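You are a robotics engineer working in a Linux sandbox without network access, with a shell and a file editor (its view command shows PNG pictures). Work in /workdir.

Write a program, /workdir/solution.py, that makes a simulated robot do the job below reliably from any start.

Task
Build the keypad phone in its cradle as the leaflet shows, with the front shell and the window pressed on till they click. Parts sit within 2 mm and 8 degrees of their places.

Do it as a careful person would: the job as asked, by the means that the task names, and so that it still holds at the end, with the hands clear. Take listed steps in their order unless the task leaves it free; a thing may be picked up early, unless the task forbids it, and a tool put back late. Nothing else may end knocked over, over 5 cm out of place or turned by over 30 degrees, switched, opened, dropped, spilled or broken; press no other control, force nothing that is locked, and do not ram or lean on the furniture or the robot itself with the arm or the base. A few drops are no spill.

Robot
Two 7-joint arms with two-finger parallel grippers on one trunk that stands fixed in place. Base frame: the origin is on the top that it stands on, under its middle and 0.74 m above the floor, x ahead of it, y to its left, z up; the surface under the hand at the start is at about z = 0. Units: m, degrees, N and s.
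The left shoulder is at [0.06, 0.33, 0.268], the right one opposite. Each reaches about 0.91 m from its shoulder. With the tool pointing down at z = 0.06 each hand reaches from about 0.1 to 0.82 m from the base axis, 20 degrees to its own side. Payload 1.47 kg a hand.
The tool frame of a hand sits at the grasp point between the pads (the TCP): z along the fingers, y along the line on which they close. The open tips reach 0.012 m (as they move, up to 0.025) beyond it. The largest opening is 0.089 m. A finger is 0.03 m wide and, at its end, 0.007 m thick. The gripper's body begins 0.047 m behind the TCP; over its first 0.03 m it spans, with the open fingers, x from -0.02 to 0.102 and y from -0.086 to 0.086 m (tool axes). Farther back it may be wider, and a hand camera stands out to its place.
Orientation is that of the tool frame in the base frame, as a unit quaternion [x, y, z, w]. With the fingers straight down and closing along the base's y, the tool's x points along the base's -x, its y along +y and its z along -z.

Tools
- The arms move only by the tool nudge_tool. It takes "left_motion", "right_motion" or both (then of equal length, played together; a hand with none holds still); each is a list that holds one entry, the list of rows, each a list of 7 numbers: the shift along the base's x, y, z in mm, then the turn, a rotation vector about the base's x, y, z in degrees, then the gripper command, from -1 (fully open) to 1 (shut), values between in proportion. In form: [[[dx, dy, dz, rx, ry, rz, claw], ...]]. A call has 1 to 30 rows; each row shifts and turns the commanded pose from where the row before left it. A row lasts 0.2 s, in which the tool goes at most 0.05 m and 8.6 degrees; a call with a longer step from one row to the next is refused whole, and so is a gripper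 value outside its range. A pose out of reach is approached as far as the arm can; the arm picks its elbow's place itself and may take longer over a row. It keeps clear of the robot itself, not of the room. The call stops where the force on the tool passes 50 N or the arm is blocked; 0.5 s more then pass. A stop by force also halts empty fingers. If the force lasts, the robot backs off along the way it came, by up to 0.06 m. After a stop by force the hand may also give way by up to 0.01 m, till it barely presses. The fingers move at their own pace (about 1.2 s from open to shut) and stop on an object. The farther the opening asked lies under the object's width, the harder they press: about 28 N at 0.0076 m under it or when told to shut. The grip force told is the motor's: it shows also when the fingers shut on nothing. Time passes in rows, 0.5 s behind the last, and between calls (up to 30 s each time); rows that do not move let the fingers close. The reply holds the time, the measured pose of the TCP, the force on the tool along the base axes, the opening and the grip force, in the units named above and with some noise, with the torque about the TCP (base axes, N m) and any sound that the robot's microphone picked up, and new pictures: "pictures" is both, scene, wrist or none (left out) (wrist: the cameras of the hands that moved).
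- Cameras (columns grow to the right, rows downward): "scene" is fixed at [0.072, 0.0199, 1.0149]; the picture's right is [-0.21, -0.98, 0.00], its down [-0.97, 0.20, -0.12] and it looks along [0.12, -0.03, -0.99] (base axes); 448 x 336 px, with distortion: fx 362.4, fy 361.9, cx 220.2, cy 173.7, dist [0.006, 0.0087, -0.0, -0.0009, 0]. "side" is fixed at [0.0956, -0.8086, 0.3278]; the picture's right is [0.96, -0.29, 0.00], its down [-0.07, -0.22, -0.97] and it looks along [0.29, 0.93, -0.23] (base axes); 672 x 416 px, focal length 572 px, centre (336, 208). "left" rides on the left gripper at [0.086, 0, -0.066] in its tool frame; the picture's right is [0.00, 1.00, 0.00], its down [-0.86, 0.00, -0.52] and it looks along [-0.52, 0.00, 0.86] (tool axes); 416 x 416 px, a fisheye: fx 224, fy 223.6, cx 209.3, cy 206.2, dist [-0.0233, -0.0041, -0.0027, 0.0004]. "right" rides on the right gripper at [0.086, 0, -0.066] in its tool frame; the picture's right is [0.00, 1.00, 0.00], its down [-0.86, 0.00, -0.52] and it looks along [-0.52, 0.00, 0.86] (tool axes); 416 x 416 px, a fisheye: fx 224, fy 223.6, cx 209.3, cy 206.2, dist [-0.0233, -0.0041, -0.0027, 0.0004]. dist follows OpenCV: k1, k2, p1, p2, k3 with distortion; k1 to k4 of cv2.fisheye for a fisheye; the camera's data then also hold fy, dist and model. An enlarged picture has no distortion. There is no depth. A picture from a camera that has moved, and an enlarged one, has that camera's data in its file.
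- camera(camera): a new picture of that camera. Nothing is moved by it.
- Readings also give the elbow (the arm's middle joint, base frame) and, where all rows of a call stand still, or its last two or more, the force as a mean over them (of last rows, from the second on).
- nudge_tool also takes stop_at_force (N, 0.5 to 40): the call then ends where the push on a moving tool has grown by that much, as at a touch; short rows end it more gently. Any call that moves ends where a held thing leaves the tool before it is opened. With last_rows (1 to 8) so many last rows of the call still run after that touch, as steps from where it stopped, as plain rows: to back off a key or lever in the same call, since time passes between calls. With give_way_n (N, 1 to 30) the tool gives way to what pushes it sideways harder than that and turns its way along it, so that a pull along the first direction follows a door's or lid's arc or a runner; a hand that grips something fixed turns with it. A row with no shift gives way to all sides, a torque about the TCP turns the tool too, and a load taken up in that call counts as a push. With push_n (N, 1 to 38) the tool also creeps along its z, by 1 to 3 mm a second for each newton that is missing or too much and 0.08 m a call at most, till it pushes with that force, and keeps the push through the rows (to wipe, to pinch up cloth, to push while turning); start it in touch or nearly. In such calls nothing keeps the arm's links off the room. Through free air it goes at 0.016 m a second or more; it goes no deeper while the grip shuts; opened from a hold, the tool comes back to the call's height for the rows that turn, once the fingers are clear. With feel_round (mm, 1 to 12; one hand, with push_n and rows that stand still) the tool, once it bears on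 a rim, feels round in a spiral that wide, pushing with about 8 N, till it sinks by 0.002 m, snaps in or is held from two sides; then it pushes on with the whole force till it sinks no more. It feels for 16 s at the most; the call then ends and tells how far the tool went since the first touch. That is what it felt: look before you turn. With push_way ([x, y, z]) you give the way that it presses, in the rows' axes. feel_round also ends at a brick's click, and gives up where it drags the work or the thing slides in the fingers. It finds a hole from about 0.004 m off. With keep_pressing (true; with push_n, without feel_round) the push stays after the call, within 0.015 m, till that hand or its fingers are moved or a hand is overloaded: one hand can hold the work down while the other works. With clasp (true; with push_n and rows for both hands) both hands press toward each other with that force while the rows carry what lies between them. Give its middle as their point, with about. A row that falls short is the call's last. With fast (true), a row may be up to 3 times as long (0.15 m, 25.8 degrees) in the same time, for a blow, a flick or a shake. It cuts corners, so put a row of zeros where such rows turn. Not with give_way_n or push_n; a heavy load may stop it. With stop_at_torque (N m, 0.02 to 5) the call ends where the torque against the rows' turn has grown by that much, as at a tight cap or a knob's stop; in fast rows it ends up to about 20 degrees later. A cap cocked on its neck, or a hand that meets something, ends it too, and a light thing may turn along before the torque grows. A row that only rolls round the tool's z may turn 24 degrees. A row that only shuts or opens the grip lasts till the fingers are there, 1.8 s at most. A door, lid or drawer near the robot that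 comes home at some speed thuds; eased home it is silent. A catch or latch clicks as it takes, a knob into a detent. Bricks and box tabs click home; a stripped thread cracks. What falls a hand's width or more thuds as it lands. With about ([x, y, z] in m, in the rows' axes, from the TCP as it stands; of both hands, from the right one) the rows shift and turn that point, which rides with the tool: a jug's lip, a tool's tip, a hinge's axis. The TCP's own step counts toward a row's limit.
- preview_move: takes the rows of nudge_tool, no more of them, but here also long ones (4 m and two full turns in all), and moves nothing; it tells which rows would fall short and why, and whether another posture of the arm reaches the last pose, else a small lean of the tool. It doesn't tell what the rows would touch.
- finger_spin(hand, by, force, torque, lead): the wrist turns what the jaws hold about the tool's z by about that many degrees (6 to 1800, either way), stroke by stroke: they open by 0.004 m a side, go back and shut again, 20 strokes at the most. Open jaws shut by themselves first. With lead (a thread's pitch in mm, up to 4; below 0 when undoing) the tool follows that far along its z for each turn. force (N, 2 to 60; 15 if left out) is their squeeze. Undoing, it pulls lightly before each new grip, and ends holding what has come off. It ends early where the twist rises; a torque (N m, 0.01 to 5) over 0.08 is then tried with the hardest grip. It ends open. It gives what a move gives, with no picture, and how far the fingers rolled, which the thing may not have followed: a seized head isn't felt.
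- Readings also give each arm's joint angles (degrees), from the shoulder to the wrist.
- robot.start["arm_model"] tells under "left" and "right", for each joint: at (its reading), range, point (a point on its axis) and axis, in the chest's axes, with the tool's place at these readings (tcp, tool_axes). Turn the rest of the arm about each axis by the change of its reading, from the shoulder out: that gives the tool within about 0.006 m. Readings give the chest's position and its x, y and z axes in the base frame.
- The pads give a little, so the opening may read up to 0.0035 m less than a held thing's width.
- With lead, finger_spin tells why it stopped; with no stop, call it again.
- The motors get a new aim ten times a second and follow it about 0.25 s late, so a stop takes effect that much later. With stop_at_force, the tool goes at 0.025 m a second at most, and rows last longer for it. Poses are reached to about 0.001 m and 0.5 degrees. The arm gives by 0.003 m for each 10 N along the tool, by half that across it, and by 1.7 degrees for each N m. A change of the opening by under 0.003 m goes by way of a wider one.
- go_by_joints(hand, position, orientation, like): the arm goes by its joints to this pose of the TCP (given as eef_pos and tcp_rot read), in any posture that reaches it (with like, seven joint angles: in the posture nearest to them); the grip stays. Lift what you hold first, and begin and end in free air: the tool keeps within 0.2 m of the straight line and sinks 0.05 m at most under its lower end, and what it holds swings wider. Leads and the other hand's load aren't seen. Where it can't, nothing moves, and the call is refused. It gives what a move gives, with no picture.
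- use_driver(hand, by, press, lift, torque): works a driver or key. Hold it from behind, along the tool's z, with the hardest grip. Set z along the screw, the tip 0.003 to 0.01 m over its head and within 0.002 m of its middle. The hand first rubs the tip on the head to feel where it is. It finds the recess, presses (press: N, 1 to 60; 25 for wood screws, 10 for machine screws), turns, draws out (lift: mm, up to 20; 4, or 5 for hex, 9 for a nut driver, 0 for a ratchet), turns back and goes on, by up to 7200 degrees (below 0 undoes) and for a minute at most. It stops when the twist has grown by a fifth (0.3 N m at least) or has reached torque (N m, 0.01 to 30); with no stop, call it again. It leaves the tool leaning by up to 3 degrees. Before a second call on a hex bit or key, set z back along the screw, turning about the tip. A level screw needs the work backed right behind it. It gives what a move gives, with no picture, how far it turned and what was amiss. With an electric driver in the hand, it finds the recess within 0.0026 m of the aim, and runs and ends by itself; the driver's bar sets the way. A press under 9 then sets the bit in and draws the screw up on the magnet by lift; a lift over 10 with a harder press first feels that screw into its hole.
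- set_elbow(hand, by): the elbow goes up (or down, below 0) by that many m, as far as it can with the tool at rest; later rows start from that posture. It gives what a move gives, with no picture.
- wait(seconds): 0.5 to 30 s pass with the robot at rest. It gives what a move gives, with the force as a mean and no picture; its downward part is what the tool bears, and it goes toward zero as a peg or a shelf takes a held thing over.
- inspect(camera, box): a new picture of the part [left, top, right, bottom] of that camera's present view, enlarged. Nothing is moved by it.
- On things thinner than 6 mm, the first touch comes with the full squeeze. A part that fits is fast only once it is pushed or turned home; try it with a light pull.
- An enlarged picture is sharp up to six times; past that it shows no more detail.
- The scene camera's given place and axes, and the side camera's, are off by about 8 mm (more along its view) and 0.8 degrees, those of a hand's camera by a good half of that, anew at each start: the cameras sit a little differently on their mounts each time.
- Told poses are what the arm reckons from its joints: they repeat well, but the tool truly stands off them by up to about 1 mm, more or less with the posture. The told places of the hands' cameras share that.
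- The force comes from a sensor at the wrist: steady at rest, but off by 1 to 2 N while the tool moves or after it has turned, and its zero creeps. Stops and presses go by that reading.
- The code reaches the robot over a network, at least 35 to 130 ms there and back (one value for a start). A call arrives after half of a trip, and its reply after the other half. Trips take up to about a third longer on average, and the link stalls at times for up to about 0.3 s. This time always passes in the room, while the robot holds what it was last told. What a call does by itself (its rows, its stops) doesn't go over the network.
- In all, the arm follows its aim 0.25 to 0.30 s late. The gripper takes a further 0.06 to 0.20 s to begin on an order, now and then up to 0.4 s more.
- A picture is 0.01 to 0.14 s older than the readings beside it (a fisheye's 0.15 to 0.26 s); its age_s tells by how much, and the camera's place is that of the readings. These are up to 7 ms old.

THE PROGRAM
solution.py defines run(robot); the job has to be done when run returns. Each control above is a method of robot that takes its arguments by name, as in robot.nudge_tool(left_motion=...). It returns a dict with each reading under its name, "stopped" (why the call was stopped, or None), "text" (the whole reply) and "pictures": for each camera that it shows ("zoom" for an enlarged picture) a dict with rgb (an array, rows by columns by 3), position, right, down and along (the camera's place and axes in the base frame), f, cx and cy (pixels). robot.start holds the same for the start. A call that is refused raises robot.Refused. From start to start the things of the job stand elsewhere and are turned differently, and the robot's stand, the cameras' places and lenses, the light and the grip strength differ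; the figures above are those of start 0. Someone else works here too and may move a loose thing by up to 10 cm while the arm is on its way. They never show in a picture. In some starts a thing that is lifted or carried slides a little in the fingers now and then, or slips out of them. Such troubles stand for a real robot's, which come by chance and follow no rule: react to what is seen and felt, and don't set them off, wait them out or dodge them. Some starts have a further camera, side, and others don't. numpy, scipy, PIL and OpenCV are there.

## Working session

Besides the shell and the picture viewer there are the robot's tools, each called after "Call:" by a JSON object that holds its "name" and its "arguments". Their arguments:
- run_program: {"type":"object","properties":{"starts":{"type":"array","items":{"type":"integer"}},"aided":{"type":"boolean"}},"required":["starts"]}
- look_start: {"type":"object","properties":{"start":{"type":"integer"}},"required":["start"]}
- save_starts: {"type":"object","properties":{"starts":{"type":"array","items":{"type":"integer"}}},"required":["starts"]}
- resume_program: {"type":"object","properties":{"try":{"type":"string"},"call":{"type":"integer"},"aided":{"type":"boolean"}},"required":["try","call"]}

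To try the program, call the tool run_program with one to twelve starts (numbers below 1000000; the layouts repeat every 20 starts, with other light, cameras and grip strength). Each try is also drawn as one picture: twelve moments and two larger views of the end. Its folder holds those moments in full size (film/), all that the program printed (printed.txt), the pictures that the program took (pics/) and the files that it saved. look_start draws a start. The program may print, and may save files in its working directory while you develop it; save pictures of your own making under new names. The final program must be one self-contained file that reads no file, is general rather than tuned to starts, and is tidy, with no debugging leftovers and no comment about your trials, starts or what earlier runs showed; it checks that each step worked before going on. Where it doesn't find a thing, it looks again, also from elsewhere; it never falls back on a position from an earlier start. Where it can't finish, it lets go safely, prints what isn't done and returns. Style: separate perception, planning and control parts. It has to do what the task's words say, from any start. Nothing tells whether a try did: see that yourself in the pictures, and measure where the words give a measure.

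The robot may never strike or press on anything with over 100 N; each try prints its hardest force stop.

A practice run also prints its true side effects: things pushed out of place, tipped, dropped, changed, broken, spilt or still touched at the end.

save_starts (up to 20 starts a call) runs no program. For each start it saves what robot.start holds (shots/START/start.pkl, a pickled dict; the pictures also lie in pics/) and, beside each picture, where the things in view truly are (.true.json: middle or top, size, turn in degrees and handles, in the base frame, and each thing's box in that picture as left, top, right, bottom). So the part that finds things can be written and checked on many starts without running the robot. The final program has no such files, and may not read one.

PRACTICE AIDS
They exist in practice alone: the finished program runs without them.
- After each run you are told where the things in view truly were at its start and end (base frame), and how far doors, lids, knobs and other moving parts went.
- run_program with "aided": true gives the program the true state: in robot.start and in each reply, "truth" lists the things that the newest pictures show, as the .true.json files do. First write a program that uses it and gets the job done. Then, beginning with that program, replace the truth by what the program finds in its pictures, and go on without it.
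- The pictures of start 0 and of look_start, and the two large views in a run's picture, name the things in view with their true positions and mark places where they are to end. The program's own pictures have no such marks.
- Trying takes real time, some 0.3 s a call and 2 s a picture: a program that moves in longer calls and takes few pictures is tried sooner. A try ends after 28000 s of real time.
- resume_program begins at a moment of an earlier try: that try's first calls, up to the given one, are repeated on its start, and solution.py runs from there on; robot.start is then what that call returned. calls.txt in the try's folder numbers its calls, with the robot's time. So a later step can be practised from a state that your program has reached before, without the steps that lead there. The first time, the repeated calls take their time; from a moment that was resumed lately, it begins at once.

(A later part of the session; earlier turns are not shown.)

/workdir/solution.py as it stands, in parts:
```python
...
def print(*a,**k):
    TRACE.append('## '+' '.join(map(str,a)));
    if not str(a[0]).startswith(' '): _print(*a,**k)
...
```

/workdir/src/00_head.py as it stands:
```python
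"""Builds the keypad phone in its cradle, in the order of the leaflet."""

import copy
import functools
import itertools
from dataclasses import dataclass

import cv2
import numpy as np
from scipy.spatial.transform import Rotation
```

```bash
cd /workdir && cat src/55_grasps.py src/60_hand.py dev/log.py dev/p.sh dev/views.py dev/lib.py dev/ed.py dev/build.py
```

```text
# --------------------------------------------------------------------------------------
# Planning: grasps
# --------------------------------------------------------------------------------------

ROOM_TO_PICK, ROOM_TO_RELEASE = 6, 4        # how much wider than a part the fingers open
DEEP_BITE, SAFE_BITE = 4.3, 3.8             # how far below a part's top the fingertips should reach


class Relief:
    """The height of everything near a place, widened by a margin."""

    HALF, STEP = 80, 0.5

    def __init__(self, centre, things, margin):
        points = grid(centre, self.HALF, self.STEP)
        self.corner, self.heights = points[0, 0], np.zeros(points.shape[:2])
        for model, T in things.items():
            if np.linalg.norm(T[:2, 3] - centre[:2]) < model.radius + 1.5 * self.HALF:
                for solid in model.solids:
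                    top = T @ pose(Z * solid.profile[0][1])
                    local = (points - top[:2, 3]) @ np.linalg.pinv(top[:2, :2]).T
                    heights = np.where(solid.distance(local) < margin, local @ top[2, :2] + top[2, 3], 0)
                    self.heights = np.maximum(self.heights, heights)

    def headroom(self, points):
        """How far the points can sink before one of them touches."""
        index = np.clip(np.round((points[:, :2] - self.corner) / self.STEP).astype(int), 0, len(self.heights) - 1)
        return np.min(points[:, 2] - self.heights[index[:, 0], index[:, 1]])


def finger_sweep(shut, opening):
    """Points on the fingers' ends and edges, in the tool's frame, between two openings."""
    half = FINGER_WIDTH / 2
    across = np.linspace(-half, half, 31)
    rounding = FINGER_CORNER - np.sqrt(FINGER_CORNER ** 2 - np.maximum(np.abs(across) - half + FINGER_CORNER, 0) ** 2)
    outline = [*zip(across, rounding), *itertools.product((-half, half), np.arange(3, 25, 1.5))]
    return np.array([(x, side * y, tip_reach(shut) - back) for x, back in outline for side in (-1, 1)
                     for y in np.linspace(shut / 2, opening / 2 + (7 if back < 10 else 12), 9)])


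@dataclass
class Grasp:
    """A way to take a part: the tool's pose in the part's frame, the openings before and after,
    and how far the fingertips reach below the part's top.

    With a `seat_yaw` it can also set the part into its seat, turned so, from `drop` above it.
    """
    tool: np.ndarray
    opening: float
    width: float
    bite: float
    cost: float
    seat_yaw: float = None
    drop: float = 0.0


def pinches(model, T):
    """Frames between the highest points that fingers could pinch of the part, with y the line of
    closing. With each: the part's span along it, its width once the fingers have squared it, and
    how askew it lies to them."""
    for heading in range(0, 360, 15 if model.radius < 35 else 90):
        width, askew = model.size[1 - round(heading / 90) % 2], abs(wrap(heading, 90))
        if askew == 0:
            yield T @ pose(model.top, Z * heading), width, width, 0
        if askew <= 30 and askew + tilt_of(T) > 3:
            level = flat(*apply(T, model.top), yaw_of(T) + heading)
            _, across, heights = apply(inverse(level) @ T, model.corners).T
            low, high = across.min(), across.max()
            height = min(0, heights[across < low + 0.8].max(), heights[across > high - 0.8].max())
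            yield level @ pose((0, (low + high) / 2, height)), high - low, width, askew + 1


def grasps(model, T, others, seat):
    """The ways to take the part that lies at T among `others`."""
    here, there = Relief(T[:3, 3], others, 1.2), Relief(seat[:3, 3], others, 0.8)
    deep, to_part = max(DEEP_BITE, model.size[2] / 2), inverse(T)
    for middle, span, width, askew in (pinch for pinch in pinches(model, T) if pinch[1] < 70):
        opening = span + ROOM_TO_PICK
        closing, releasing = finger_sweep(width, opening), finger_sweep(width, width + ROOM_TO_RELEASE)
        for pitch in (0, 8, -8, 15, -15, 22, -22, 32, 45):
            seat_yaws = range(0, 360, model.symmetry) if askew == 0 and abs(pitch) < 20 else ()
            choices = {seat_yaw: [] for seat_yaw in (None, *seat_yaws)}
            for offset in np.r_[0, np.outer((-1, 1), (2, 4, 6, 8, 9, 10, 11, 12, 13)).ravel()]:
                tool = middle @ FINGERS_DOWN @ turn(Y, pitch) @ pose((offset, 0, -tip_reach(width)))
                depth = min(deep, here.headroom(apply(tool, closing)) - 0.3)
                for seat_yaw in choices if depth > 0.3 else ():
                    bite, drop, cost = depth, 0, 8
                    if seat_yaw is not None:
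                        free = there.headroom(apply(seat @ turn(Z, seat_yaw) @ to_part @ tool, releasing))
                        bite = min(depth, max(free, SAFE_BITE))
                        cost = drop = max(bite - free, 0)
                    cost += ((offset / 9) ** 2 + angle_between(tool[:3, 2], -Z) / 10 + askew / 10
                             + 0.5 * (width > min(model.size[:2])) + deep - bite + 4 * max(SAFE_BITE - bite, 0))
                    choices[seat_yaw].append(Grasp(to_part @ moved(tool, -Z * bite), opening, width, bite,
                                                   cost, seat_yaw, drop))
            yield from (min(found, key=lambda grasp: grasp.cost) for found in choices.values() if found)


def pressing_poses(model, T, others, opening):
    """Poses of the tool at which its fingertips lie on the part alone, those nearest its middle first."""
    own, around = Relief(T[:3, 3], {model: T}, 0), Relief(T[:3, 3], others, 1.3)
    tips = finger_sweep(opening, opening)
    places = sorted(itertools.product(range(-12, 13, 2), (0, -2, 2, -4, 4)), key=lambda place: np.hypot(place[0], 3 * place[1]))
    for heading in (0, 180, 90, 270):
        for x, y in places:
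            tool = T @ flat(0, 0, 50, heading) @ FINGERS_DOWN @ pose((x, y, 0))
            tool = moved(tool, -Z * own.headroom(apply(tool, tips)))
            if around.headroom(apply(tool, tips)) > -0.2:
                yield np.hypot(x, 3 * y), tool
                break


def free_places(model, things, room, near):
    """Places on the bare table with room all round for the part, the nearest first."""
    points = grid(near, 300, 20).reshape(-1, 2)
    points = np.c_[points, np.zeros(len(points))]
    gaps = [room.distance(points) - 60]
    gaps += [solid.distance(apply(inverse(T), points)) for other, T in things.items() for solid in other.solids]
    shortfall = model.radius + 25 - np.min(gaps, axis=0)
    order = np.argsort(np.linalg.norm(points - near, axis=1) + 20 * np.maximum(shortfall, 0))
    return points[order[shortfall[order] < 18]]
# --------------------------------------------------------------------------------------
# Control: one hand
# --------------------------------------------------------------------------------------

STILL = np.zeros(6)


class Mishap(Exception):
    """A step went wrong, and may be tried again."""


class Slip(Mishap):
    """A part fell out of the fingers."""


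class Hand:
    """Moves one arm, works its fingers and takes pictures with its camera."""

    def __init__(self, robot, side, arm, room):
        self.robot, self.side, self.arm, self.room = robot, side, arm, room
        self.reply, self.lens = robot.start, robot.start["pictures"][side]
        self.aim, self.asked_opening, self.steady = self.tool, FULL_OPENING, False
        camera = frame(1000 * np.array(self.lens["position"]), [self.lens[k] for k in ("right", "down", "along")])
        self.mount = inverse(self.tool) @ camera
        self.phone = None           # the back shell's pose as this arm reckons it
        self.load = None            # the part between the fingers
        self.clicks = 0             # how many the microphone has picked up

    @property
    def tool(self):
        return pose(1000 * np.array(self.reply[self.side + "_eef_pos"]),
                    Rotation.from_quat(self.reply[self.side + "_tcp_rot"]).as_rotvec(degrees=True))

    @property
    def joints(self):
        return np.array(self.reply[self.side + "_joint angles"], float)

    @property
    def opening(self):
        return 1000 * self.reply[self.side + "_opening"]

    def call(self, control, **arguments):
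        try:
            reply = getattr(self.robot, control)(**arguments)
        except self.robot.Refused as refusal:
            raise Mishap(f"{control} was refused: {refusal}") from refusal
        self.clicks += any(sound in str(reply.get("heard")) for sound in ("snap", "click"))
        return reply

    def act(self, control, **arguments):
        """Calls a control that gives readings. Returns why it was cut short, if it was."""
        self.reply, self.steady = self.call(control, **arguments), control == "wait"
        stopped = self.reply["stopped"]
        if stopped:
            self.aim = self.tool
        if self.load and (self.opening < self.asked_opening + 2 or "left the tool" in str(stopped)):
            lost, self.load = self.load, None
            raise Slip(f"the {lost.name} slipped out of the fingers")
        return stopped

    def play(self, steps, **options):
        """Runs rows of shifts and turns. Returns why they were cut short, if they were."""
        claw = float(np.clip(1 - 2 * self.asked_opening / FULL_OPENING, -1, 1))
        rows = [[*map(float, step), claw] for step in steps]
        return self.act("nudge_tool", **{self.side + "_motion": [rows]}, **options)

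    def move(self, goal, step=8.0, **options):
        """Goes a short way in a straight line. Returns why it was cut short, if it was."""
        way, self.aim = difference(goal, self.aim), goal
        rows = min(int(max(np.linalg.norm(way[:3]) / step, np.linalg.norm(way[3:]) / 5)) + 1, 30)
        return self.play([way / rows] * rows, **options)

    def feel(self, goal, step=1.0):
        """Goes slowly toward the goal, and tells whether it touched something on the way."""
        return bool(self.move(goal, step, stop_at_force=3))

    def settle(self, goal, within):
        """Comes to rest at the goal, `within` so much sideways, unless it touches something.

        The arm ignores tiny steps, so each correction goes with a little hop.
        """
        touched, hop = self.feel(goal, step=4), np.r_[2 * Z, 0, 0, 0]
        for attempt in range(7):
            error = difference(goal, self.tool)
            if touched or np.linalg.norm(error[:2]) < within * (1 + 0.15 * attempt):
                break
            touched = self.play([0.7 * error + hop, -hop], stop_at_force=4)
        self.aim = self.tool if touched else goal

    def push(self, force):
        """Presses along the fingers, which already touch."""
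        self.play([STILL] * 8, push_n=force)
        self.aim = self.tool

    def set_opening(self, opening):
        self.load, self.asked_opening = None, max(opening, 0)
        self.play([STILL] * 3)

    def grip(self, model, width, **options):
        """Closes the fingers on the part, first gently and then firmly."""
        for squeeze in (2.5, 6):
            self.asked_opening = max(width - squeeze, 0)
            self.play([STILL] * 3, **options)
        if self.opening < self.asked_opening + 2:
            raise Mishap(f"the fingers did not get hold of the {model.name}")
        self.load = model

    def rise(self):
        """Goes straight up to where the hand can travel."""
        for _ in range(3):
            if self.tool[2, 3] < LOWEST_TRAVEL + 2:
                self.move(moved(self.aim, Z * (LOWEST_TRAVEL + 5 - self.tool[2, 3])))

    def posture(self, goal, opening=None):
        return self.room.posture(self.arm, goal, opening or self.opening)

    def swing(self, goal, joints):
        """Goes to the pose by the arm's joints."""
        stopped = self.act("go_by_joints", hand=self.side, position=(goal[:3, 3] / 1000).tolist(),
                           orientation=Rotation.from_matrix(goal[:3, :3]).as_quat().tolist(), like=joints.tolist())
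        if stopped:
            raise Mishap(f"the {self.side} arm was {stopped}")
        self.aim = goal

    def travel(self, goal):
        """Goes anywhere through free air. A goal that it cannot get to is shunned for a while."""
        self.rise()
        try:
            stops = self.room.route(self.arm, self.joints, goal, self.opening)
            if stops is None:
                raise Mishap(f"the {self.side} arm has no clear way")
            for stop in stops:
                self.swing(*stop)
        except Mishap as mishap:
            if not isinstance(mishap, Slip):
                self.room.shunned.append((self.arm, goal))
            raise

    def view(self, target, radius):
        """An enlarged picture of what lies within the radius of the target."""
        if not self.steady:
            self.act("wait", seconds=0.5)
        camera = self.tool @ self.mount
        circle = [apply(flat(*target, yaw), radius * X) for yaw in range(0, 360, 30)]
        box = fisheye_box(self.lens, apply(inverse(camera), circle))
        view = View(self.call("inspect", camera=self.side, box=box)["pictures"]["zoom"], camera, target, radius)
        for body in hand_outlines(self.opening):
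            view.hide(apply(self.tool, body))
        return view
import pickle,time
np.set_printoptions(suppress=True,linewidth=200,precision=2)
LOG=[];TRACE=[];T0=time.time();TRUTH={}
TN={'battery':'grey battery','display':'small display'}
def desc(T): return '%s y%.1f t%.1f'%(T[:3,3].round(1),yaw_of(T),tilt_of(T))
def tru(m):
    o=TRUTH.get(TN.get(m.name,m.name))
    return '' if o is None else 'TRUE %d,%d,%d y%d t%d'%(*np.round(np.array(o['centre'])*1000),o['yaw'],o['tilt'])
_print=print
def print(*a,**k):
    TRACE.append('## '+' '.join(map(str,a)));
    if not str(a[0]).startswith(' '): _print(*a,**k)
def wrap_(cls,name,after,before=None):
    f=getattr(cls,name)
    def g(self,*a,**k):
        if before: before(self,*a,**k)
        r=f(self,*a,**k)
        if after: after(r,self,*a,**k)
        return r
    setattr(cls,name,g)
def _call(r,h,c,**k):
    for o in r.get('truth') or []: TRUTH[o['name']]=o
    if c=='inspect': h.raw=r['pictures']['zoom'];return
    if c=='wait': return
    s=h.side;rows=k.get(s+'_motion',[[[0]*7]])[0]
    TRACE.append('%.0f %s %s %s %s pos %s F %s open %.1f/%.1f g%.0f %s %s'%(r['t'],s[0],c[:5],np.sum(rows,axis=0)[:3].round(1),{a:b for a,b in k.items() if a in('push_n','stop_at_force')} or '',(1000*np.array(r[s+'_eef_pos'])).round(1),r[s+'_ft_force'],1000*r[s+'_opening'],h.asked_opening,r[s+'_finger_force'],(r['stopped'] or '')[:75],r.get('heard') or ''))
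    if r.get('heard'): print('   heard',r['heard'])
wrap_(Hand,'call',_call)
def _view(v,h,centre,radius):
    LOG.append(dict(pic={k:h.raw[k] for k in('rgb','f','cx','cy')},camera=v.camera,tool=h.tool,opening=h.opening,side=h.side,centre=np.array(centre),radius=radius,truth=dict(TRUTH)))
wrap_(Hand,'view',_view)
_bf=best_fit;LAST=[0]
def best_fit(*a,**k):
    r=_bf(*a,**k);LAST[0]=r[1]
    if len(a)>3 and a[3]==(3,3,0,0.2,0.2,3):
        t=LOG[-1]['tool'];print('   v%d in hand %.2f'%(len(LOG)-1,r[1]),difference(inverse(t)@r[0],inverse(t)@a[2][0]).round(1),tru(a[1]),'exp',apply(a[2][0],a[1].top/2).round(1))
    if len(a[0])==1: LOG[-1].setdefault('fits',[]).append((a[1].name,a[2][0],r[0]))
    return r
_me=measure
def measure(*a):
    r=_me(*a);LAST[0]=r[1];return r
wrap_(Bench,'measure',lambda r,b,m,n:print('   v%d measured'%(len(LOG)-1),m.name,b.active.side,'%.2f'%LAST[0],'NONE near %s'%n[:3,3].round() if r is None else desc(r),tru(m)),lambda *a:LAST.__setitem__(0,0))
wrap_(Bench,'confirm',lambda r,b,h,m,T:print('   v%d confirm %.2f'%(len(LOG)-1,LAST[0]),difference(r,T)[[0,1,5]].round(1)))
wrap_(Bench,'sight_seat',lambda r,b,h,m,T:print('   v%d seat %.2f'%(len(LOG)-1,LAST[0]),difference(h.phone,h.old)[[0,1,5]].round(1)),lambda b,h,m,T:setattr(h,'old',h.phone))
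wrap_(Bench,'calibrate',lambda r,b,h:print('   v%d calibrated'%(len(LOG)-1),h.side,desc(h.phone)))
wrap_(Bench,'find_leaflet',lambda r,b:print('   v%d cradle'%(len(LOG)-1),desc(b.cradle),'leaflet',desc(b.room.leaflet)))
def _sv(r,b):
    out=[]
    for m in SEATS:
        o=TRUTH.get(TN.get(m.name,m.name))
        if m not in b.lying: out.append(m.name+' MISSING')
        elif o and np.linalg.norm(1000*np.array(o['centre'][:2])-b.lying[m][:2,3])>6: out.append(m.name+' OFF '+desc(b.lying[m])+tru(m))
    print('   v%d survey'%(len(LOG)-1),out,[desc(b.lying[m]) for m in PARTS_BOARDS if m in b.lying])
wrap_(Bench,'survey',_sv)
wrap_(Builder,'install',None,lambda b,m:print('   ===== %s t=%.0f real %.0f'%(m.name,b.bench.active.reply['t'],time.time()-T0)))
def _pl(r,b,m):
    h,g=r;b.g=g;print('   plan',h.side,'cost %.1f w%.0f bite %.1f drop %.1f off %.0f tilt %.0f'%(g.cost,g.width,g.bite,g.drop,apply(inverse(g.tool),m.top)[0],180-tilt_of(g.tool)),g.seat_yaw)
wrap_(Builder,'plan',_pl)
def _fl(r,h,goal,step=1.0):
    if step==1 or r: print('   feel',r,difference(h.tool,goal)[:3].round(1))
wrap_(Hand,'feel',_fl)
wrap_(Hand,'grip',lambda r,h,*a,**k:print('   grip %.1f %.0fN'%(h.opening,h.reply[h.side+'_finger_force']),k or ''))
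wrap_(Builder,'lay_down',lambda r,b,h,m,*a:print('laid down',m.name))
wrap_(Builder,'press_home',lambda r,b,h,m:print('   done',tru(m)))
_run=run
def run(robot):
    try: _run(robot)
    finally:
        pickle.dump(LOG,open('views.pkl','wb'));open('trace.txt','w').write('\n'.join(TRACE)+'\n');_print('real',round(time.time()-T0))
#!/bin/bash
# p.sh 014_22 [from] [to]
grep "^##" /workdir/runs/${1/_/_start}/trace.txt | cut -c3- | sed -n "/${2:-cradle}/,/${3:-ZZZZ}/p" | tr -s ' ' | sed 's/\[ /[/g; s/ \]/]/g' | awk '/=====|Trying|measured|Giving|survey|laid/{printf "\n"} {printf "%s;",$0}' | cut -c1-${W:-600}; echo
import sys,pickle,cv2,numpy as np,glob
# views.py run ids... [run ids...] (a-b ranges) ; out v/a.png
ims=[]
for a in sys.argv[1:]:
    if '_' in a: L=pickle.load(open(glob.glob('/workdir/runs/%s*'%a.replace('_','_start',1).replace('startstart','start'))[0]+'/views.pkl','rb'));continue
    if '-' in a: x,y=a.split('-');ids=range(int(x),min(int(y)+1,len(L)))
    else: ids=[int(a)]
    ims+=[(i,L[i]['pic']['rgb']) for i in ids]
n=len(ims);cols=min(n,4 if n<=12 else 6);S=416 if n<=3 else 330 if n<=12 else 260
m=np.zeros((-(-n//cols)*S,cols*S,3),np.uint8)
for k,(i,im) in enumerate(ims):
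    im=cv2.resize(im[...,::-1],(S,S),interpolation=cv2.INTER_AREA);cv2.putText(im,str(i),(3,14),0,.5,(0,255,255))
    m[k//cols*S:k//cols*S+S,k%cols*S:k%cols*S+S]=im
cv2.imwrite('/workdir/v/a.png',m)
import glob,sys,pickle,time
sys.path.insert(0,'/workdir/dev')
for f in sorted(glob.glob('/workdir/src/*.py')): exec(compile(open(f).read(),f,'exec'))
from layouts import layout
np.set_printoptions(suppress=True,linewidth=200,precision=2)
def true_leaflet(s):
    o=layout(s)['leaflet'];return flat(*np.array(o['centre'][:2])*1000,0,o['yaw']+90)@pose((-96.5,0,0))@turn(Y,-55)
def arms_of(st):
    chest=frame(1000*np.array(st['chest position']),st['chest axes'])
    return [Arm(st['arm_model'][k],chest) for k in('left','right')]
def load(run):
    L=pickle.load(open(glob.glob('/workdir/runs/%s'%run.replace('_start','_').replace('_','_start'))[0]+'/views.pkl','rb'));V=[]
    for l in L:
        v=View(l['pic'],l['camera'],l['centre'],l['radius']);v.l=l;v.tool=l['tool']
        for b in hand_outlines(l['opening']): v.hide(apply(l['tool'],b))
        V.append(v)
    return V
def draw(view,items,sc=2,reach=0.6):
    im=(view.rgb*(0.6+0.4*view.visible[...,None])*1.2).clip(0,255).astype(np.uint8)[...,::-1]
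    im=cv2.resize(im,None,fx=sc,fy=sc,interpolation=cv2.INTER_CUBIC)
    for model,T in items:
        e=Edges(view,model,T,reach)
        for p,m in zip(view.project(apply(T,e.points)),e.misses(T)):
            cv2.circle(im,tuple(np.round((p+.5)*sc-.5).astype(int).tolist()),1,(0,255,0) if abs(m)<1 else (0,0,255),-1)
    return im
def show(ims,cols=3,out='a'):
    H=max(i.shape[0] for i in ims);W=max(i.shape[1] for i in ims);m=np.zeros((-(-len(ims)//cols)*H,min(cols,len(ims))*W,3),np.uint8)
    for k,i in enumerate(ims): m[k//cols*H:k//cols*H+i.shape[0],k%cols*W:k%cols*W+i.shape[1]]=i
    cv2.imwrite(f'/workdir/v/{out}.png',m)
NAMES={'back shell':BACK_SHELL,'vibration motor':MOTOR,'camera module':CAMERA,'loudspeaker':LOUDSPEAKER,'antenna block':ANTENNA,'grey battery':BATTERY,'earpiece':EARPIECE,'main board':MAIN_BOARD,'front shell':FRONT_SHELL,'display window':WINDOW,'small display':DISPLAY,'key mat':KEY_MAT}
def truth_of(s): return {NAMES[n]:flat(*np.array(o['centre'][:2])*1000,o['foot_top_z'][0]*1000,o['yaw']) for n,o in layout(s).items() if n in NAMES}
def desc(T): return '%s y%.1f t%.1f'%(T[:3,3],yaw_of(T),tilt_of(T))
import re
BYNAME={m.name:m for m in SEATS}
def pairs(run):
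    out=[];last=None
    for l in open(glob.glob('/workdir/runs/%s'%run.replace('_start','_').replace('_','_start'))[0]+'/printed.txt'):
        g=re.match(r' *\[view (\d+)',l)
        if g: last=int(g[1])
        g=re.match(r'measured ([a-z ]+) (left|right)',l)
        if g: out.append((BYNAME[g[1]],last-1))
    return out
def sub(f,a,b):
    import glob
    f=glob.glob('/workdir/src/%s*'%f)[0]
    s=open(f).read();assert s.count(a)==1,(f,a,s.count(a));open(f,'w').write(s.replace(a,b))
def between(f,a,b,new):
    import glob
    f=glob.glob('/workdir/src/%s*'%f)[0]
    s=open(f).read();i=s.index(a);j=s.index(b,i) if b else len(s);open(f,'w').write(s[:i]+new+s[j:])
import glob,sys
parts=[open(f).read().strip('\n') for f in sorted(glob.glob('/workdir/src/*.py'))]
parts+=[open(f'/workdir/dev/{n}.py').read() for n in sys.argv[1:]]
open('/workdir/solution.py','w').write('\n\n\n'.join(parts).rstrip('\n')+'\n')
```

```bash
cd /workdir && sed -i 's/^import copy$/import contextlib\nimport copy/' src/00_head.py && python3 dev/build.py log && python3 -m pyflakes solution.py 2>&1 | head; python3 -c "
import solution; print('ok')"
```

```text
python3.13: No module named pyflakes
ok
```

```bash
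cd /workdir && cat > dev/chk.py <<'E'
import ast,builtins,symtable,sys,re
s=open('/workdir/solution.py').read()
t=symtable.symtable(s,'s','exec')
g={x.get_name() for x in t.get_symbols() if x.is_assigned() or x.is_imported() or x.is_namespace()}|set(dir(builtins))
used=set()
def walk(t):
    for x in t.get_symbols():
        if x.is_referenced() and x.is_global():
            used.add(x.get_name())
            if x.get_name() not in g: print('undefined',x.get_name(),'in',t.get_name())
    for c in t.get_children(): walk(c)
walk(t)
print('unused globals',sorted(g-set(dir(builtins))-used))
tree=ast.parse(s)
attrs={n.attr for n in ast.walk(tree) if isinstance(n,ast.Attribute) and isinstance(n.ctx,ast.Load)}
for c in ast.walk(tree):
    if isinstance(c,ast.ClassDef):
        for f in c.body:
            if isinstance(f,ast.FunctionDef) and f.name not in attrs and not f.name.startswith('__'): print('unused method',c.name,f.name)
print(len(s.splitlines()),'lines; long:',sum(len(l)>120 for l in s.splitlines()))
E
python3 dev/chk.py
```

```text
unused globals ['BLUE', 'GOLD', 'GREEN']
1635 lines; long: 18
```

Call:
{"name": "run_program", "arguments": {"starts": [22,25,38,40], "aided": true}}

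```text
start 22: the program ran to its end; ended at 667 s after 495 calls; force stops 0; side effects: none; picture: runs/014_start22/film.png
truly, at the start (base frame, m): antenna block middle [0.212, 0.087, 0.003], turned 8.0 degrees; loudspeaker middle [0.415, 0.213, 0.003], turned 120.0 degrees; camera module middle [0.311, 0.231, 0.003], turned -140.0 degrees; vibration motor middle [0.348, 0.01, 0.003], turned -134.0 degrees; grey battery middle [0.219, 0.152, 0.003], turned 95.0 degrees; main board middle [0.292, 0.37, 0.013], turned -78.0 degrees; key mat middle [0.258, -0.193, 0.015], turned -65.0 degrees; small display middle [0.222, -0.116, 0.014], turned -65.0 degrees; earpiece middle [0.233, 0.04, 0.002], turned 60.0 degrees; front shell middle [0.355, -0.105, 0.011], turned -65.0 degrees; display window middle [0.282, -0.094, 0.013], turned -65.0 degrees; leaflet middle [0.559, 0.106, 0.133], turned -85.0 degrees; parts board middle [0.297, -0.131, 0.006], turned -65.0 degrees; back shell middle [0.293, 0.12, 0.018], turned -90.0 degrees; parts board middle [0.245, 0.36, 0.006], turned -78.0 degrees; connector bracket middle [0.365, -0.349, 0.007], turned -90.0 degrees
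truly, at the end (base frame, m): antenna block middle [0.293, 0.17, 0.016], turned -90.0 degrees; loudspeaker middle [0.293, 0.096, 0.016], turned -90.0 degrees; vibration motor middle [0.285, 0.076, 0.016], turned 89.0 degrees; grey battery middle [0.293, 0.135, 0.016], turned -90.0 degrees; main board middle [0.293, 0.12, 0.021], turned -90.0 degrees; key mat middle [0.293, 0.145, 0.024], turned -90.0 degrees; small display middle [0.293, 0.099, 0.023], turned -90.0 degrees; earpiece middle [0.293, 0.072, 0.023], turned -90.0 degrees; front shell middle [0.293, 0.12, 0.022], turned -90.0 degrees; display window middle [0.293, 0.098, 0.028], turned 91.0 degrees
The phone is built.
real 953

start 25: the program ran to its end; ended at 462 s after 398 calls; force stops 0; side effects: none; picture: runs/014_start25/film.png
truly, at the start (base frame, m): antenna block middle [0.252, 0.237, 0.008], turned 3.0 degrees; loudspeaker middle [0.298, 0.182, 0.007], turned -154.0 degrees; camera module middle [0.195, 0.271, 0.008], turned -169.0 degrees; vibration motor middle [0.143, 0.05, 0.003], turned 168.0 degrees; grey battery middle [0.379, -0.018, 0.003], turned -160.0 degrees; main board middle [0.316, 0.287, 0.013], turned -64.0 degrees; key mat middle [0.304, -0.297, 0.015], turned -58.0 degrees; small display middle [0.259, -0.225, 0.014], turned -58.0 degrees; earpiece middle [0.153, 0.021, 0.002], turned -67.0 degrees; front shell middle [0.389, -0.197, 0.011], turned -58.0 degrees; display window middle [0.316, -0.195, 0.013], turned -58.0 degrees; parts board middle [0.272, 0.266, 0.006], turned -64.0 degrees; back shell middle [0.293, 0.02, 0.018], turned -90.0 degrees; leaflet middle [0.611, -0.035, 0.133], turned -83.0 degrees; parts board middle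 [0.335, -0.23, 0.006], turned -58.0 degrees; connector bracket middle [0.365, -0.449, 0.007], turned -90.0 degrees
truly, at the end (base frame, m): antenna block middle [0.252, 0.237, 0.008], turned 3.0 degrees; loudspeaker middle [0.298, 0.182, 0.007], turned -154.0 degrees; camera module middle [0.301, -0.024, 0.016], turned 90.0 degrees; vibration motor middle [0.286, -0.023, 0.02], turned -170.0 degrees; grey battery middle [0.379, -0.018, 0.003], turned -160.0 degrees; main board middle [0.316, 0.287, 0.013], turned -64.0 degrees; key mat middle [0.304, -0.297, 0.015], turned -58.0 degrees; small display middle [0.259, -0.225, 0.014], turned -58.0 degrees; earpiece middle [0.153, 0.021, 0.002], turned -67.0 degrees; front shell middle [0.389, -0.197, 0.011], turned -58.0 degrees; display window middle [0.316, -0.195, 0.013], turned -58.0 degrees
Trying again: the vibration motor does not sit in its seat.
Trying again: the fingers did not get hold of the vibration motor.
Giving up: the vibration motor is nowhere to be seen.
Not done: vibration motor, loudspeaker, antenna block, battery, main board, earpiece, display, key mat, front shell, display window.
real 697

start 38: the program ran to its end; ended at 598 s after 504 calls; force stops 0; side effects: none; picture: runs/014_start38/film.png
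truly, at the start (base frame, m): loudspeaker middle [0.221, 0.096, 0.003], turned 63.0 degrees; grey battery middle [0.377, -0.016, 0.003], turned -116.0 degrees; main board middle [0.278, 0.24, 0.013], turned -100.0 degrees; key mat middle [0.193, -0.26, 0.015], turned -88.0 degrees; small display middle [0.191, -0.175, 0.014], turned -88.0 degrees; front shell middle [0.317, -0.217, 0.011], turned -88.0 degrees; display window middle [0.255, -0.178, 0.013], turned -88.0 degrees; leaflet middle [0.58, 0.122, 0.133], turned -93.0 degrees; parts board middle [0.254, -0.218, 0.006], turned -88.0 degrees; back shell middle [0.293, 0.02, 0.018], turned -90.0 degrees; parts board middle [0.231, 0.249, 0.006], turned -100.0 degrees; connector bracket middle [0.365, -0.449, 0.007], turned -90.0 degrees
truly, at the end (base frame, m): loudspeaker middle [0.293, -0.004, 0.016], turned -91.0 degrees; camera module middle [0.301, -0.024, 0.016], turned 89.0 degrees; grey battery middle [0.377, -0.016, 0.003], turned -116.0 degrees; main board middle [0.278, 0.24, 0.013], turned -100.0 degrees; key mat middle [0.193, -0.26, 0.015], turned -88.0 degrees; small display middle [0.191, -0.175, 0.014], turned -88.0 degrees; front shell middle [0.317, -0.217, 0.011], turned -88.0 degrees; display window middle [0.255, -0.178, 0.013], turned -88.0 degrees
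Giving up: the antenna block is nowhere to be seen.
Not done: antenna block, battery, main board, earpiece, display, key mat, front shell, display window.
real 872

start 40: the program ran to its end; ended at 727 s after 528 calls; force stops 0; side effects: none; picture: runs/014_start40/film.png
truly, at the start (base frame, m): antenna block middle [0.173, 0.205, 0.008], turned -176.0 degrees; loudspeaker middle [0.439, 0.012, 0.003], turned 139.0 degrees; camera module middle [0.416, 0.05, 0.003], turned -154.0 degrees; vibration motor middle [0.365, 0.181, 0.003], turned 127.0 degrees; grey battery middle [0.296, 0.31, 0.006], turned -142.0 degrees; main board middle [0.293, 0.21, 0.013], turned -87.0 degrees; key mat middle [0.21, -0.256, 0.015], turned -105.0 degrees; small display middle [0.233, -0.174, 0.014], turned -105.0 degrees; earpiece middle [0.405, -0.031, 0.002], turned -145.0 degrees; front shell middle [0.341, -0.25, 0.011], turned -105.0 degrees; display window middle [0.293, -0.196, 0.013], turned -105.0 degrees; parts board middle [0.281, -0.234, 0.006], turned -105.0 degrees; leaflet middle [0.58, 0.022, 0.133], turned -86.0 degrees; parts board middle [0.245, 0.208, 0.006], turned -87.0 degrees; back shell middle [0.293, 0.02, 0.018], turned -90.0 degrees; connector bracket middle [0.365, -0.449, 0.007], turned -90.0 degrees
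truly, at the end (base frame, m): antenna block middle [0.293, 0.069, 0.016], turned 90.0 degrees; loudspeaker middle [0.294, -0.004, 0.016], turned -90.0 degrees; camera module middle [0.301, -0.024, 0.016], turned 89.0 degrees; vibration motor middle [0.286, -0.024, 0.016], turned -91.0 degrees; grey battery middle [0.293, 0.035, 0.016], turned -90.0 degrees; main board middle [0.294, 0.02, 0.021], turned -90.0 degrees; key mat middle [0.294, 0.044, 0.024], turned -90.0 degrees; small display middle [0.294, -0.002, 0.023], turned -90.0 degrees; earpiece middle [0.294, -0.029, 0.023], turned 91.0 degrees; front shell middle [0.293, 0.02, 0.022], turned -90.0 degrees; display window middle [0.293, -0.002, 0.028], turned 90.0 degrees
Trying again: the display window does not sit in its seat.
The phone is built.
real 1045
```

```bash
cd /workdir; W=420 dev/p.sh 014_22; W=500 dev/p.sh 014_25
```

```text
 v2 cradle [289.7 114.3 12.] y-89.4 t0.0 leaflet [461.7 98.3 0.] y6.0 t55.0; feel True [0.3 0.4 4.8]; v8 calibrated right [293.2 120.5 12.8] y-90.1 t0.0; feel True [0.1 -0.3 4.2]; v13 calibrated left [293.2 120. 12.2] y-89.9 t0.0;
 v43 survey [] ['[245. 360. 0.] y12.3 t0.0', '[297.6 -130.6 0.] y114.5 t0.0'];
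 ===== camera module t=111 real 279;
 v45 measured camera module left 1.00 [311.1 231.2 0.7] y40.1 t0.0 TRUE 311,231,3 y-140 t0; plan left cost 3.1 w9 bite 3.8 drop 0.8 off 12 tilt 0 180; v46 confirm 1.00 [-0.2 -0.3 0.]; feel False [0.5 0.3 1.]; grip 8.7 18N ; v47 in hand 1.00 [-0.3 0.1 -0. 0. 0. 0.1] TRUE 300,76,38 y-90 t0 exp [300.5 76. 38.5]; v48 seat 0.85 [-0.3 0. -0.1]; feel True [-0.1 -0.4 0.9]; v49 confirm 1.00 [-0.4 0.1 -0.]; feel True [0.2 -0. 
 ===== vibration motor t=188 real 356;
 v53 measured vibration motor left 0.95 [348.4 9.5 0.6] y46.3 t0.0 TRUE 348,10,3 y-134 t0; plan left cost 5.2 w6 bite 3.8 drop 4.7 off 0 tilt 0 0; v54 confirm 0.95 [-0.3 0.2 0.2]; feel False [0.7 0.1 -0.1]; grip 6.5 22N ; v55 in hand 0.85 [-0.3 0.1 -0. 0. 0.1 -0.1] TRUE 285,75,39 y89 t0 exp [285.4 75.4 39.5]; v56 seat 0.64 [-0.1 0.3 0.1]; feel True [0.2 -0.6 2.]; v57 confirm 0.52 [0.2 -0.6 -1.6]; feel True [-0.1 0.5 
 ===== loudspeaker t=234 real 416;
 v61 measured loudspeaker left 0.88 [415.6 213.2 1.] y119.6 t0.0 TRUE 415,213,3 y120 t0; plan left cost 1.8 w22 bite 3.8 drop 0.8 off -2 tilt 0 0; v62 confirm 0.99 [0.1 -0.8 0.1]; feel False [0.1 0. -0.5]; grip 22.0 18N ; v63 in hand 0.95 [0.7 0.1 -0. -0.1 0.6 -0.5] TRUE 293,96,39 y-90 t0 exp [293.1 95.8 40.2]; v64 seat 0.57 [0.2 -0.2 0.]; feel True [-0.1 0.4 2.7]; v65 confirm 0.76 [-0.3 -0.5 -0.2]; feel True [-0.1 0
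 ===== antenna block t=281 real 468;
 v69 measured antenna block left 0.98 [212. 87.3 0.9] y8.2 t0.0 TRUE 212,87,3 y8 t0; plan left cost 1.8 w7 bite 3.8 drop 1.3 off 0 tilt 0 0; v70 confirm 1.00 [-0.2 -0.4 -0.1]; feel False [-0.2 0.2 0.8]; grip 6.8 21N ; v71 in hand 0.85 [-0. 0.1 -0. -0. 0.1 -0.1] TRUE 294,170,38 y-90 t0 exp [293.2 169.6 38.7]; v72 seat 0.79 [-0.4 -0.1 -0.1]; feel True [0.5 -0.3 1.1]; v73 confirm 1.00 [1. 0.1 -0.3]; feel True [0.3 -0.2 
 ===== battery t=329 real 526;
 v77 measured battery right 0.99 [218.6 152.2 1.3] y94.8 t0.0 TRUE 219,152,3 y95 t0; plan right cost 1.8 w34 bite 3.8 drop 1.3 off 0 tilt 0 0; v78 confirm 0.96 [-0. 0. -0.1]; feel False [-0.3 -0. 0.6]; grip 34.1 18N ; v79 in hand 0.80 [0.3 0. -0. 0. -0.6 0.2] TRUE 293,135,38 y-90 t0 exp [293.3 135.2 39.4]; v80 seat 0.67 [0.2 -0.1 0.1]; feel True [-0.1 0. 1.]; v81 confirm 0.80 [-0.4 -0.8 -0.]; feel True [-0. -0.2 2.4]
 ===== main board t=380 real 580;
 v85 measured main board left 0.89 [292.1 370.5 12.7] y-77.7 t0.0 TRUE 292,370,13 y-78 t0; plan left cost 0.0 w42 bite 4.3 drop 0.0 off 0 tilt 0 0; v86 confirm 0.77 [-0.2 0.2 0.1]; feel False [-0. -0.1 -0.3]; grip 41.8 17N ; v87 in hand 0.73 [-0.1 0.1 0. -0.1 0.3 0.] TRUE 293,120,44 y-90 t0 exp [293.5 120.3 43.4]; v88 seat 0.51 [-0.1 -0.4 0.]; feel True [0.3 -0.3 2.4]; v89 confirm 0.61 [-0.4 -0.2 -0.3]; feel True [0.
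 ===== earpiece t=429 real 634;
 v93 measured earpiece left 0.76 [232.7 39.8 0.2] y60.1 t0.0 TRUE 233,40,2 y60 t0; plan left cost 1.8 w6 bite 3.8 drop 1.3 off 0 tilt 0 0; v94 confirm 0.97 [0.1 -0.2 -0.2]; feel False [0.4 -0.2 0.7]; grip 5.9 23N ; v95 in hand 0.98 [-0.4 0.1 -0. -0. 0.3 0.7] TRUE 293,71,40 y-91 t0 exp [293.2 71. 39.8]; v96 seat 0.57 [-0.1 0.5 0.1]; feel True [0. 0.1 1.1]; v97 confirm 0.91 [-0.1 0.9 0.1]; feel True [0.7 -0.1 1.9]; v98
 ===== display t=477 real 696;
 v101 measured display left 0.71 [222.4 -116.1 12.2] y-65.4 t0.0 TRUE 222,-116,14 y-65 t0; plan left cost 1.8 w35 bite 3.8 drop 1.3 off 0 tilt 0 0; v102 confirm 0.70 [-0.1 -0.1 0.2]; feel False [0.1 0.1 0.]; grip 34.7 18N ; v103 in hand 0.91 [0. 0.1 -0. -0.1 -0. -0.2] TRUE 293,99,40 y-90 t0 exp [293.1 99. 40.5]; v104 seat 0.58 [0. -0.3 -0.]; feel True [0.4 -0.4 1.6]; v105 confirm 0.96 [0.1 -0.2 -0.2]; feel True [-0. 
 ===== key mat t=523 real 749;
 v109 measured key mat left 0.78 [258. -193.3 11.6] y-65.3 t0.0 TRUE 258,-193,15 y-65 t0; plan left cost 0.0 w33 bite 4.3 drop 0.0 off 0 tilt 0 0; v110 confirm 0.82 [-0.3 0.2 0.1]; feel False [-0.3 -0.2 -0.2]; grip 32.9 18N ; v111 in hand 0.81 [0.6 0.1 -0. 0. 1.3 -0.1] TRUE 293,146,40 y-91 t0 exp [293.1 145.7 40.2]; v112 seat 0.62 [0.1 -0.1 0.1]; feel True [-0.1 -0.1 1.8]; v113 confirm 0.76 [-0.2 0.4 -0.2]; feel True
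 ===== front shell t=568 real 805;
 v117 measured front shell left 0.85 [354.8 -104.9 5.4] y-65.2 t0.0 TRUE 355,-105,11 y-65 t0; plan left cost 0.0 w47 bite 5.1 drop 0.0 off -0 tilt 0 0; v118 confirm 0.86 [-0.2 0.4 -0.]; feel False [-0.3 0.4 -1.]; grip 46.8 19N ; v119 in hand 0.69 [0.7 0.1 -0. -0. 0.7 0.2] TRUE 294,120,40 y-90 t0 exp [294.2 120.5 41.]; v120 seat 0.32 [0. 0. 0.]; heard snap; feel True [-0.4 0.6 3.3]; v121 confirm 0.75 [-0.5 -0.4 -0.]; 
 ===== display window t=616 real 873;
 v125 measured display window left 0.97 [282.9 -93.8 12.4] y114.8 t0.0 TRUE 282,-94,13 y-65 t0; plan left cost 3.6 w38 bite 3.8 drop 3.1 off 0 tilt 0 0; v126 confirm 0.98 [-0.2 -0.2 -0.]; feel False [0. 0.7 -0.4]; grip 38.1 18N ; v127 in hand 0.98 [0.1 0.1 -0. 0. -0.2 0.3] TRUE 294,97,43 y90 t0 exp [293.7 97.7 43.3]; v128 seat 0.71 [-0.1 -0.5 -0.]; feel True [0.3 0.3 2.3]; v129 confirm 0.49 [-0.3 -0.5 0.6]; heard sna

 v2 cradle [295.3 21. 12.] y-90.4 t0.0 leaflet [519.3 -51. 0.] y6.0 t55.0; feel True [0.2 0.6 4.2]; v8 calibrated right [292.5 19.6 12.2] y-89.9 t0.0; feel True [0.7 -0.5 4.5]; v14 calibrated left [293.8 19.8 12.5] y-90.0 t0.0;
 v44 survey [] ['[272. 265.3 0.] y25.9 t0.0', '[335.7 -229.9 0.] y121.3 t0.0'];
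 ===== camera module t=110 real 287;
 v46 measured camera module left 1.00 [195.3 270.6 6.] y11.0 t0.0 TRUE 195,271,8 y-169 t0; plan right cost 4.2 w9 bite 3.8 drop 0.8 off -12 tilt 8 0; v47 confirm 1.00 [-1.5 -0.2 0.2]; feel False [0.2 0. -0.2]; grip 9.0 15N ; v48 in hand 0.98 [-0.3 0.1 -0. 0.1 -0. -0.5] TRUE 301,-25,38 y90 t0 exp [300.1 -24.6 38.]; v49 seat 0.75 [-0.1 0.4 0.]; feel True [-0.1 -0.1 1.9]; v50 confirm 1.00 [-0.3 -0.9 -1.4]; feel True [-0. 0. 1.8]; v51 seat 0.68 [-0.3 -0.6 0.]; v52 confirm 1.00 [-0.5 -1. 0.2]; PRESSE
 ===== vibration motor t=188 real 366;
 v54 measured vibration motor right 0.80 [141.4 49.7 -0.7] y168.2 t0.0 TRUE 143,50,3 y168 t0; plan right cost 5.2 w6 bite 3.8 drop 4.7 off 0 tilt 0 0; v55 confirm 0.86 [0. 0.2 -0.8]; feel False [0.2 -0.4 1.1]; grip 6.2 8N ; v56 in hand 0.88 [-1.3 0.1 0. 0. -0. 0.4] TRUE 285,-24,41 y-91 t0 exp [284.3 -24.8 38.7]; v57 seat 0.66 [-0.1 0.2 -0.]; feel False [0.2 0.4 0.3]; v58 confirm 0.53 [0.5 1.5 -2.4]; feel True [0.3 0.6 4.1]; v59 seat 0.62 [0.3 -0.4 -0.1]; v60 confirm 0.46 [-0.1 -0.3 10.7]; PRESSE
 Trying again: the vibration motor does not sit in its seat.;
 v62 measured vibration motor right 0.79 [283.9 -22.4 15.6] y89.9 t15.6 TRUE 285,-22,17 y-92 t9; plan right cost 13.5 w13 bite 3.8 drop 0.0 off 12 tilt 37 None; v63 confirm 0.50 [-1.4 0.3 12.6]; feel True [0.3 -0.6 0.6];
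 Trying again: the fingers did not get hold of the vibration motor.;
 v65 measured vibration motor right 0.33 NONE near [282. -22. 16.] TRUE 286,-23,20 y-170 t90;
 v76 measured vibration motor left 0.00 NONE near [217. -201. 5.] TRUE 286,-23,20 y-170 t90;
 v77 measured vibration motor left 0.00 NONE near [352. -150. 5.] TRUE 286,-23,20 y-170 t90;
 v78 measured vibration motor left 0.00 NONE near [362. -111. 5.] TRUE 286,-23,20 y-170 t90;
 v79 measured vibration motor left 0.00 NONE near [520. -116. 5.] TRUE 286,-23,20 y-170 t90;
 v90 measured vibration motor right 0.00 NONE near [308. -451. 5.] TRUE 286,-23,20 y-170 t90;
 v91 measured vibration motor right 0.00 NONE near [266. -200. 5.] TRUE 286,-23,20 y-170 t90;
 v92 measured vibration motor right 0.00 NONE near [351. -443. 5.] TRUE 286,-23,20 y-170 t90;
 v93 measured vibration motor right 0.00 NONE near [400. -257. 5.] TRUE 286,-23,20 y-170 t90;
 v104 measured vibration motor right 0.00 NONE near [489. 152. 5.] TRUE 286,-23,20 y-170 t90;
 v105 measured vibration motor right 0.00 NONE near [371. -109. 5.] TRUE 286,-23,20 y-170 t90;
 v106 measured vibration motor right 0.00 NONE near [522. -117. 5.] TRUE 286,-23,20 y-170 t90;
 v107 measured vibration motor right 0.00 NONE near [353. -149. 5.] TRUE 286,-23,20 y-170 t90;
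 v118 measured vibration motor right 0.00 NONE near [271. 100. 5.] TRUE 286,-23,20 y-170 t90;
 v119 measured vibration motor right 0.00 NONE near [314. 100. 5.] TRUE 286,-23,20 y-170 t90;
 v120 measured vibration motor right 0.00 NONE near [275. 320. 5.] TRUE 286,-23,20 y-170 t90;
 v121 measured vibration motor right 0.00 NONE near [344. 241. 5.] TRUE 286,-23,20 y-170 t90;
 v132 measured vibration motor left 0.00 NONE near [221. -199. 5.] TRUE 286,-23,20 y-170 t90;
 v133 measured vibration motor left 0.00 NONE near [371. -110. 5.] TRUE 286,-23,20 y-170 t90;
 v134 measured vibration motor left 0.00 NONE near [330. -43. 5.] TRUE 286,-23,20 y-170 t90;
 v135 measured vibration motor left 0.00 NONE near [350. -150. 5.] TRUE 286,-23,20 y-170 t90;
 v146 measured vibration motor left 0.00 NONE near [251. -428. 5.] TRUE 286,-23,20 y-170 t90;
 v147 measured vibration motor right 0.00 NONE near [399. -428. 5.] TRUE 286,-23,20 y-170 t90;
 v148 measured vibration motor right 0.00 NONE near [254. -452. 5.] TRUE 286,-23,20 y-170 t90;
 v149 measured vibration motor right 0.00 NONE near [308. -451. 5.] TRUE 286,-23,20 y-170 t90;
 v160 measured vibration motor right 0.00 NONE near [586. 200. 5.] TRUE 286,-23,20 y-170 t90;
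 v161 measured vibration motor right 0.00 NONE near [560. 173. 5.] TRUE 286,-23,20 y-170 t90;
 v162 measured vibration motor left 0.00 NONE near [220. -200. 5.] TRUE 286,-23,20 y-170 t90;
 v163 measured vibration motor left 0.00 NONE near [370. -109. 5.] TRUE 286,-23,20 y-170 t90;
 v174 measured vibration motor left 0.00 NONE near [268. 101. 5.] TRUE 286,-23,20 y-170 t90;
 v176 measured vibration motor left 0.32 NONE near [321. 101. 5.] TRUE 286,-23,20 y-170 t90;
 v177 measured vibration motor right 0.00 NONE near [257. 230. 5.] TRUE 286,-23,20 y-170 t90;
 v178 measured vibration motor right 0.00 NONE near [278. 314. 5.] TRUE 286,-23,20 y-170 t90;
 Giving up: the vibration motor is nowhere to be seen.; Not done: vibration motor, loudspeaker, antenna block, battery, main board, earpiece, display, key mat, front shell, display window.;
```

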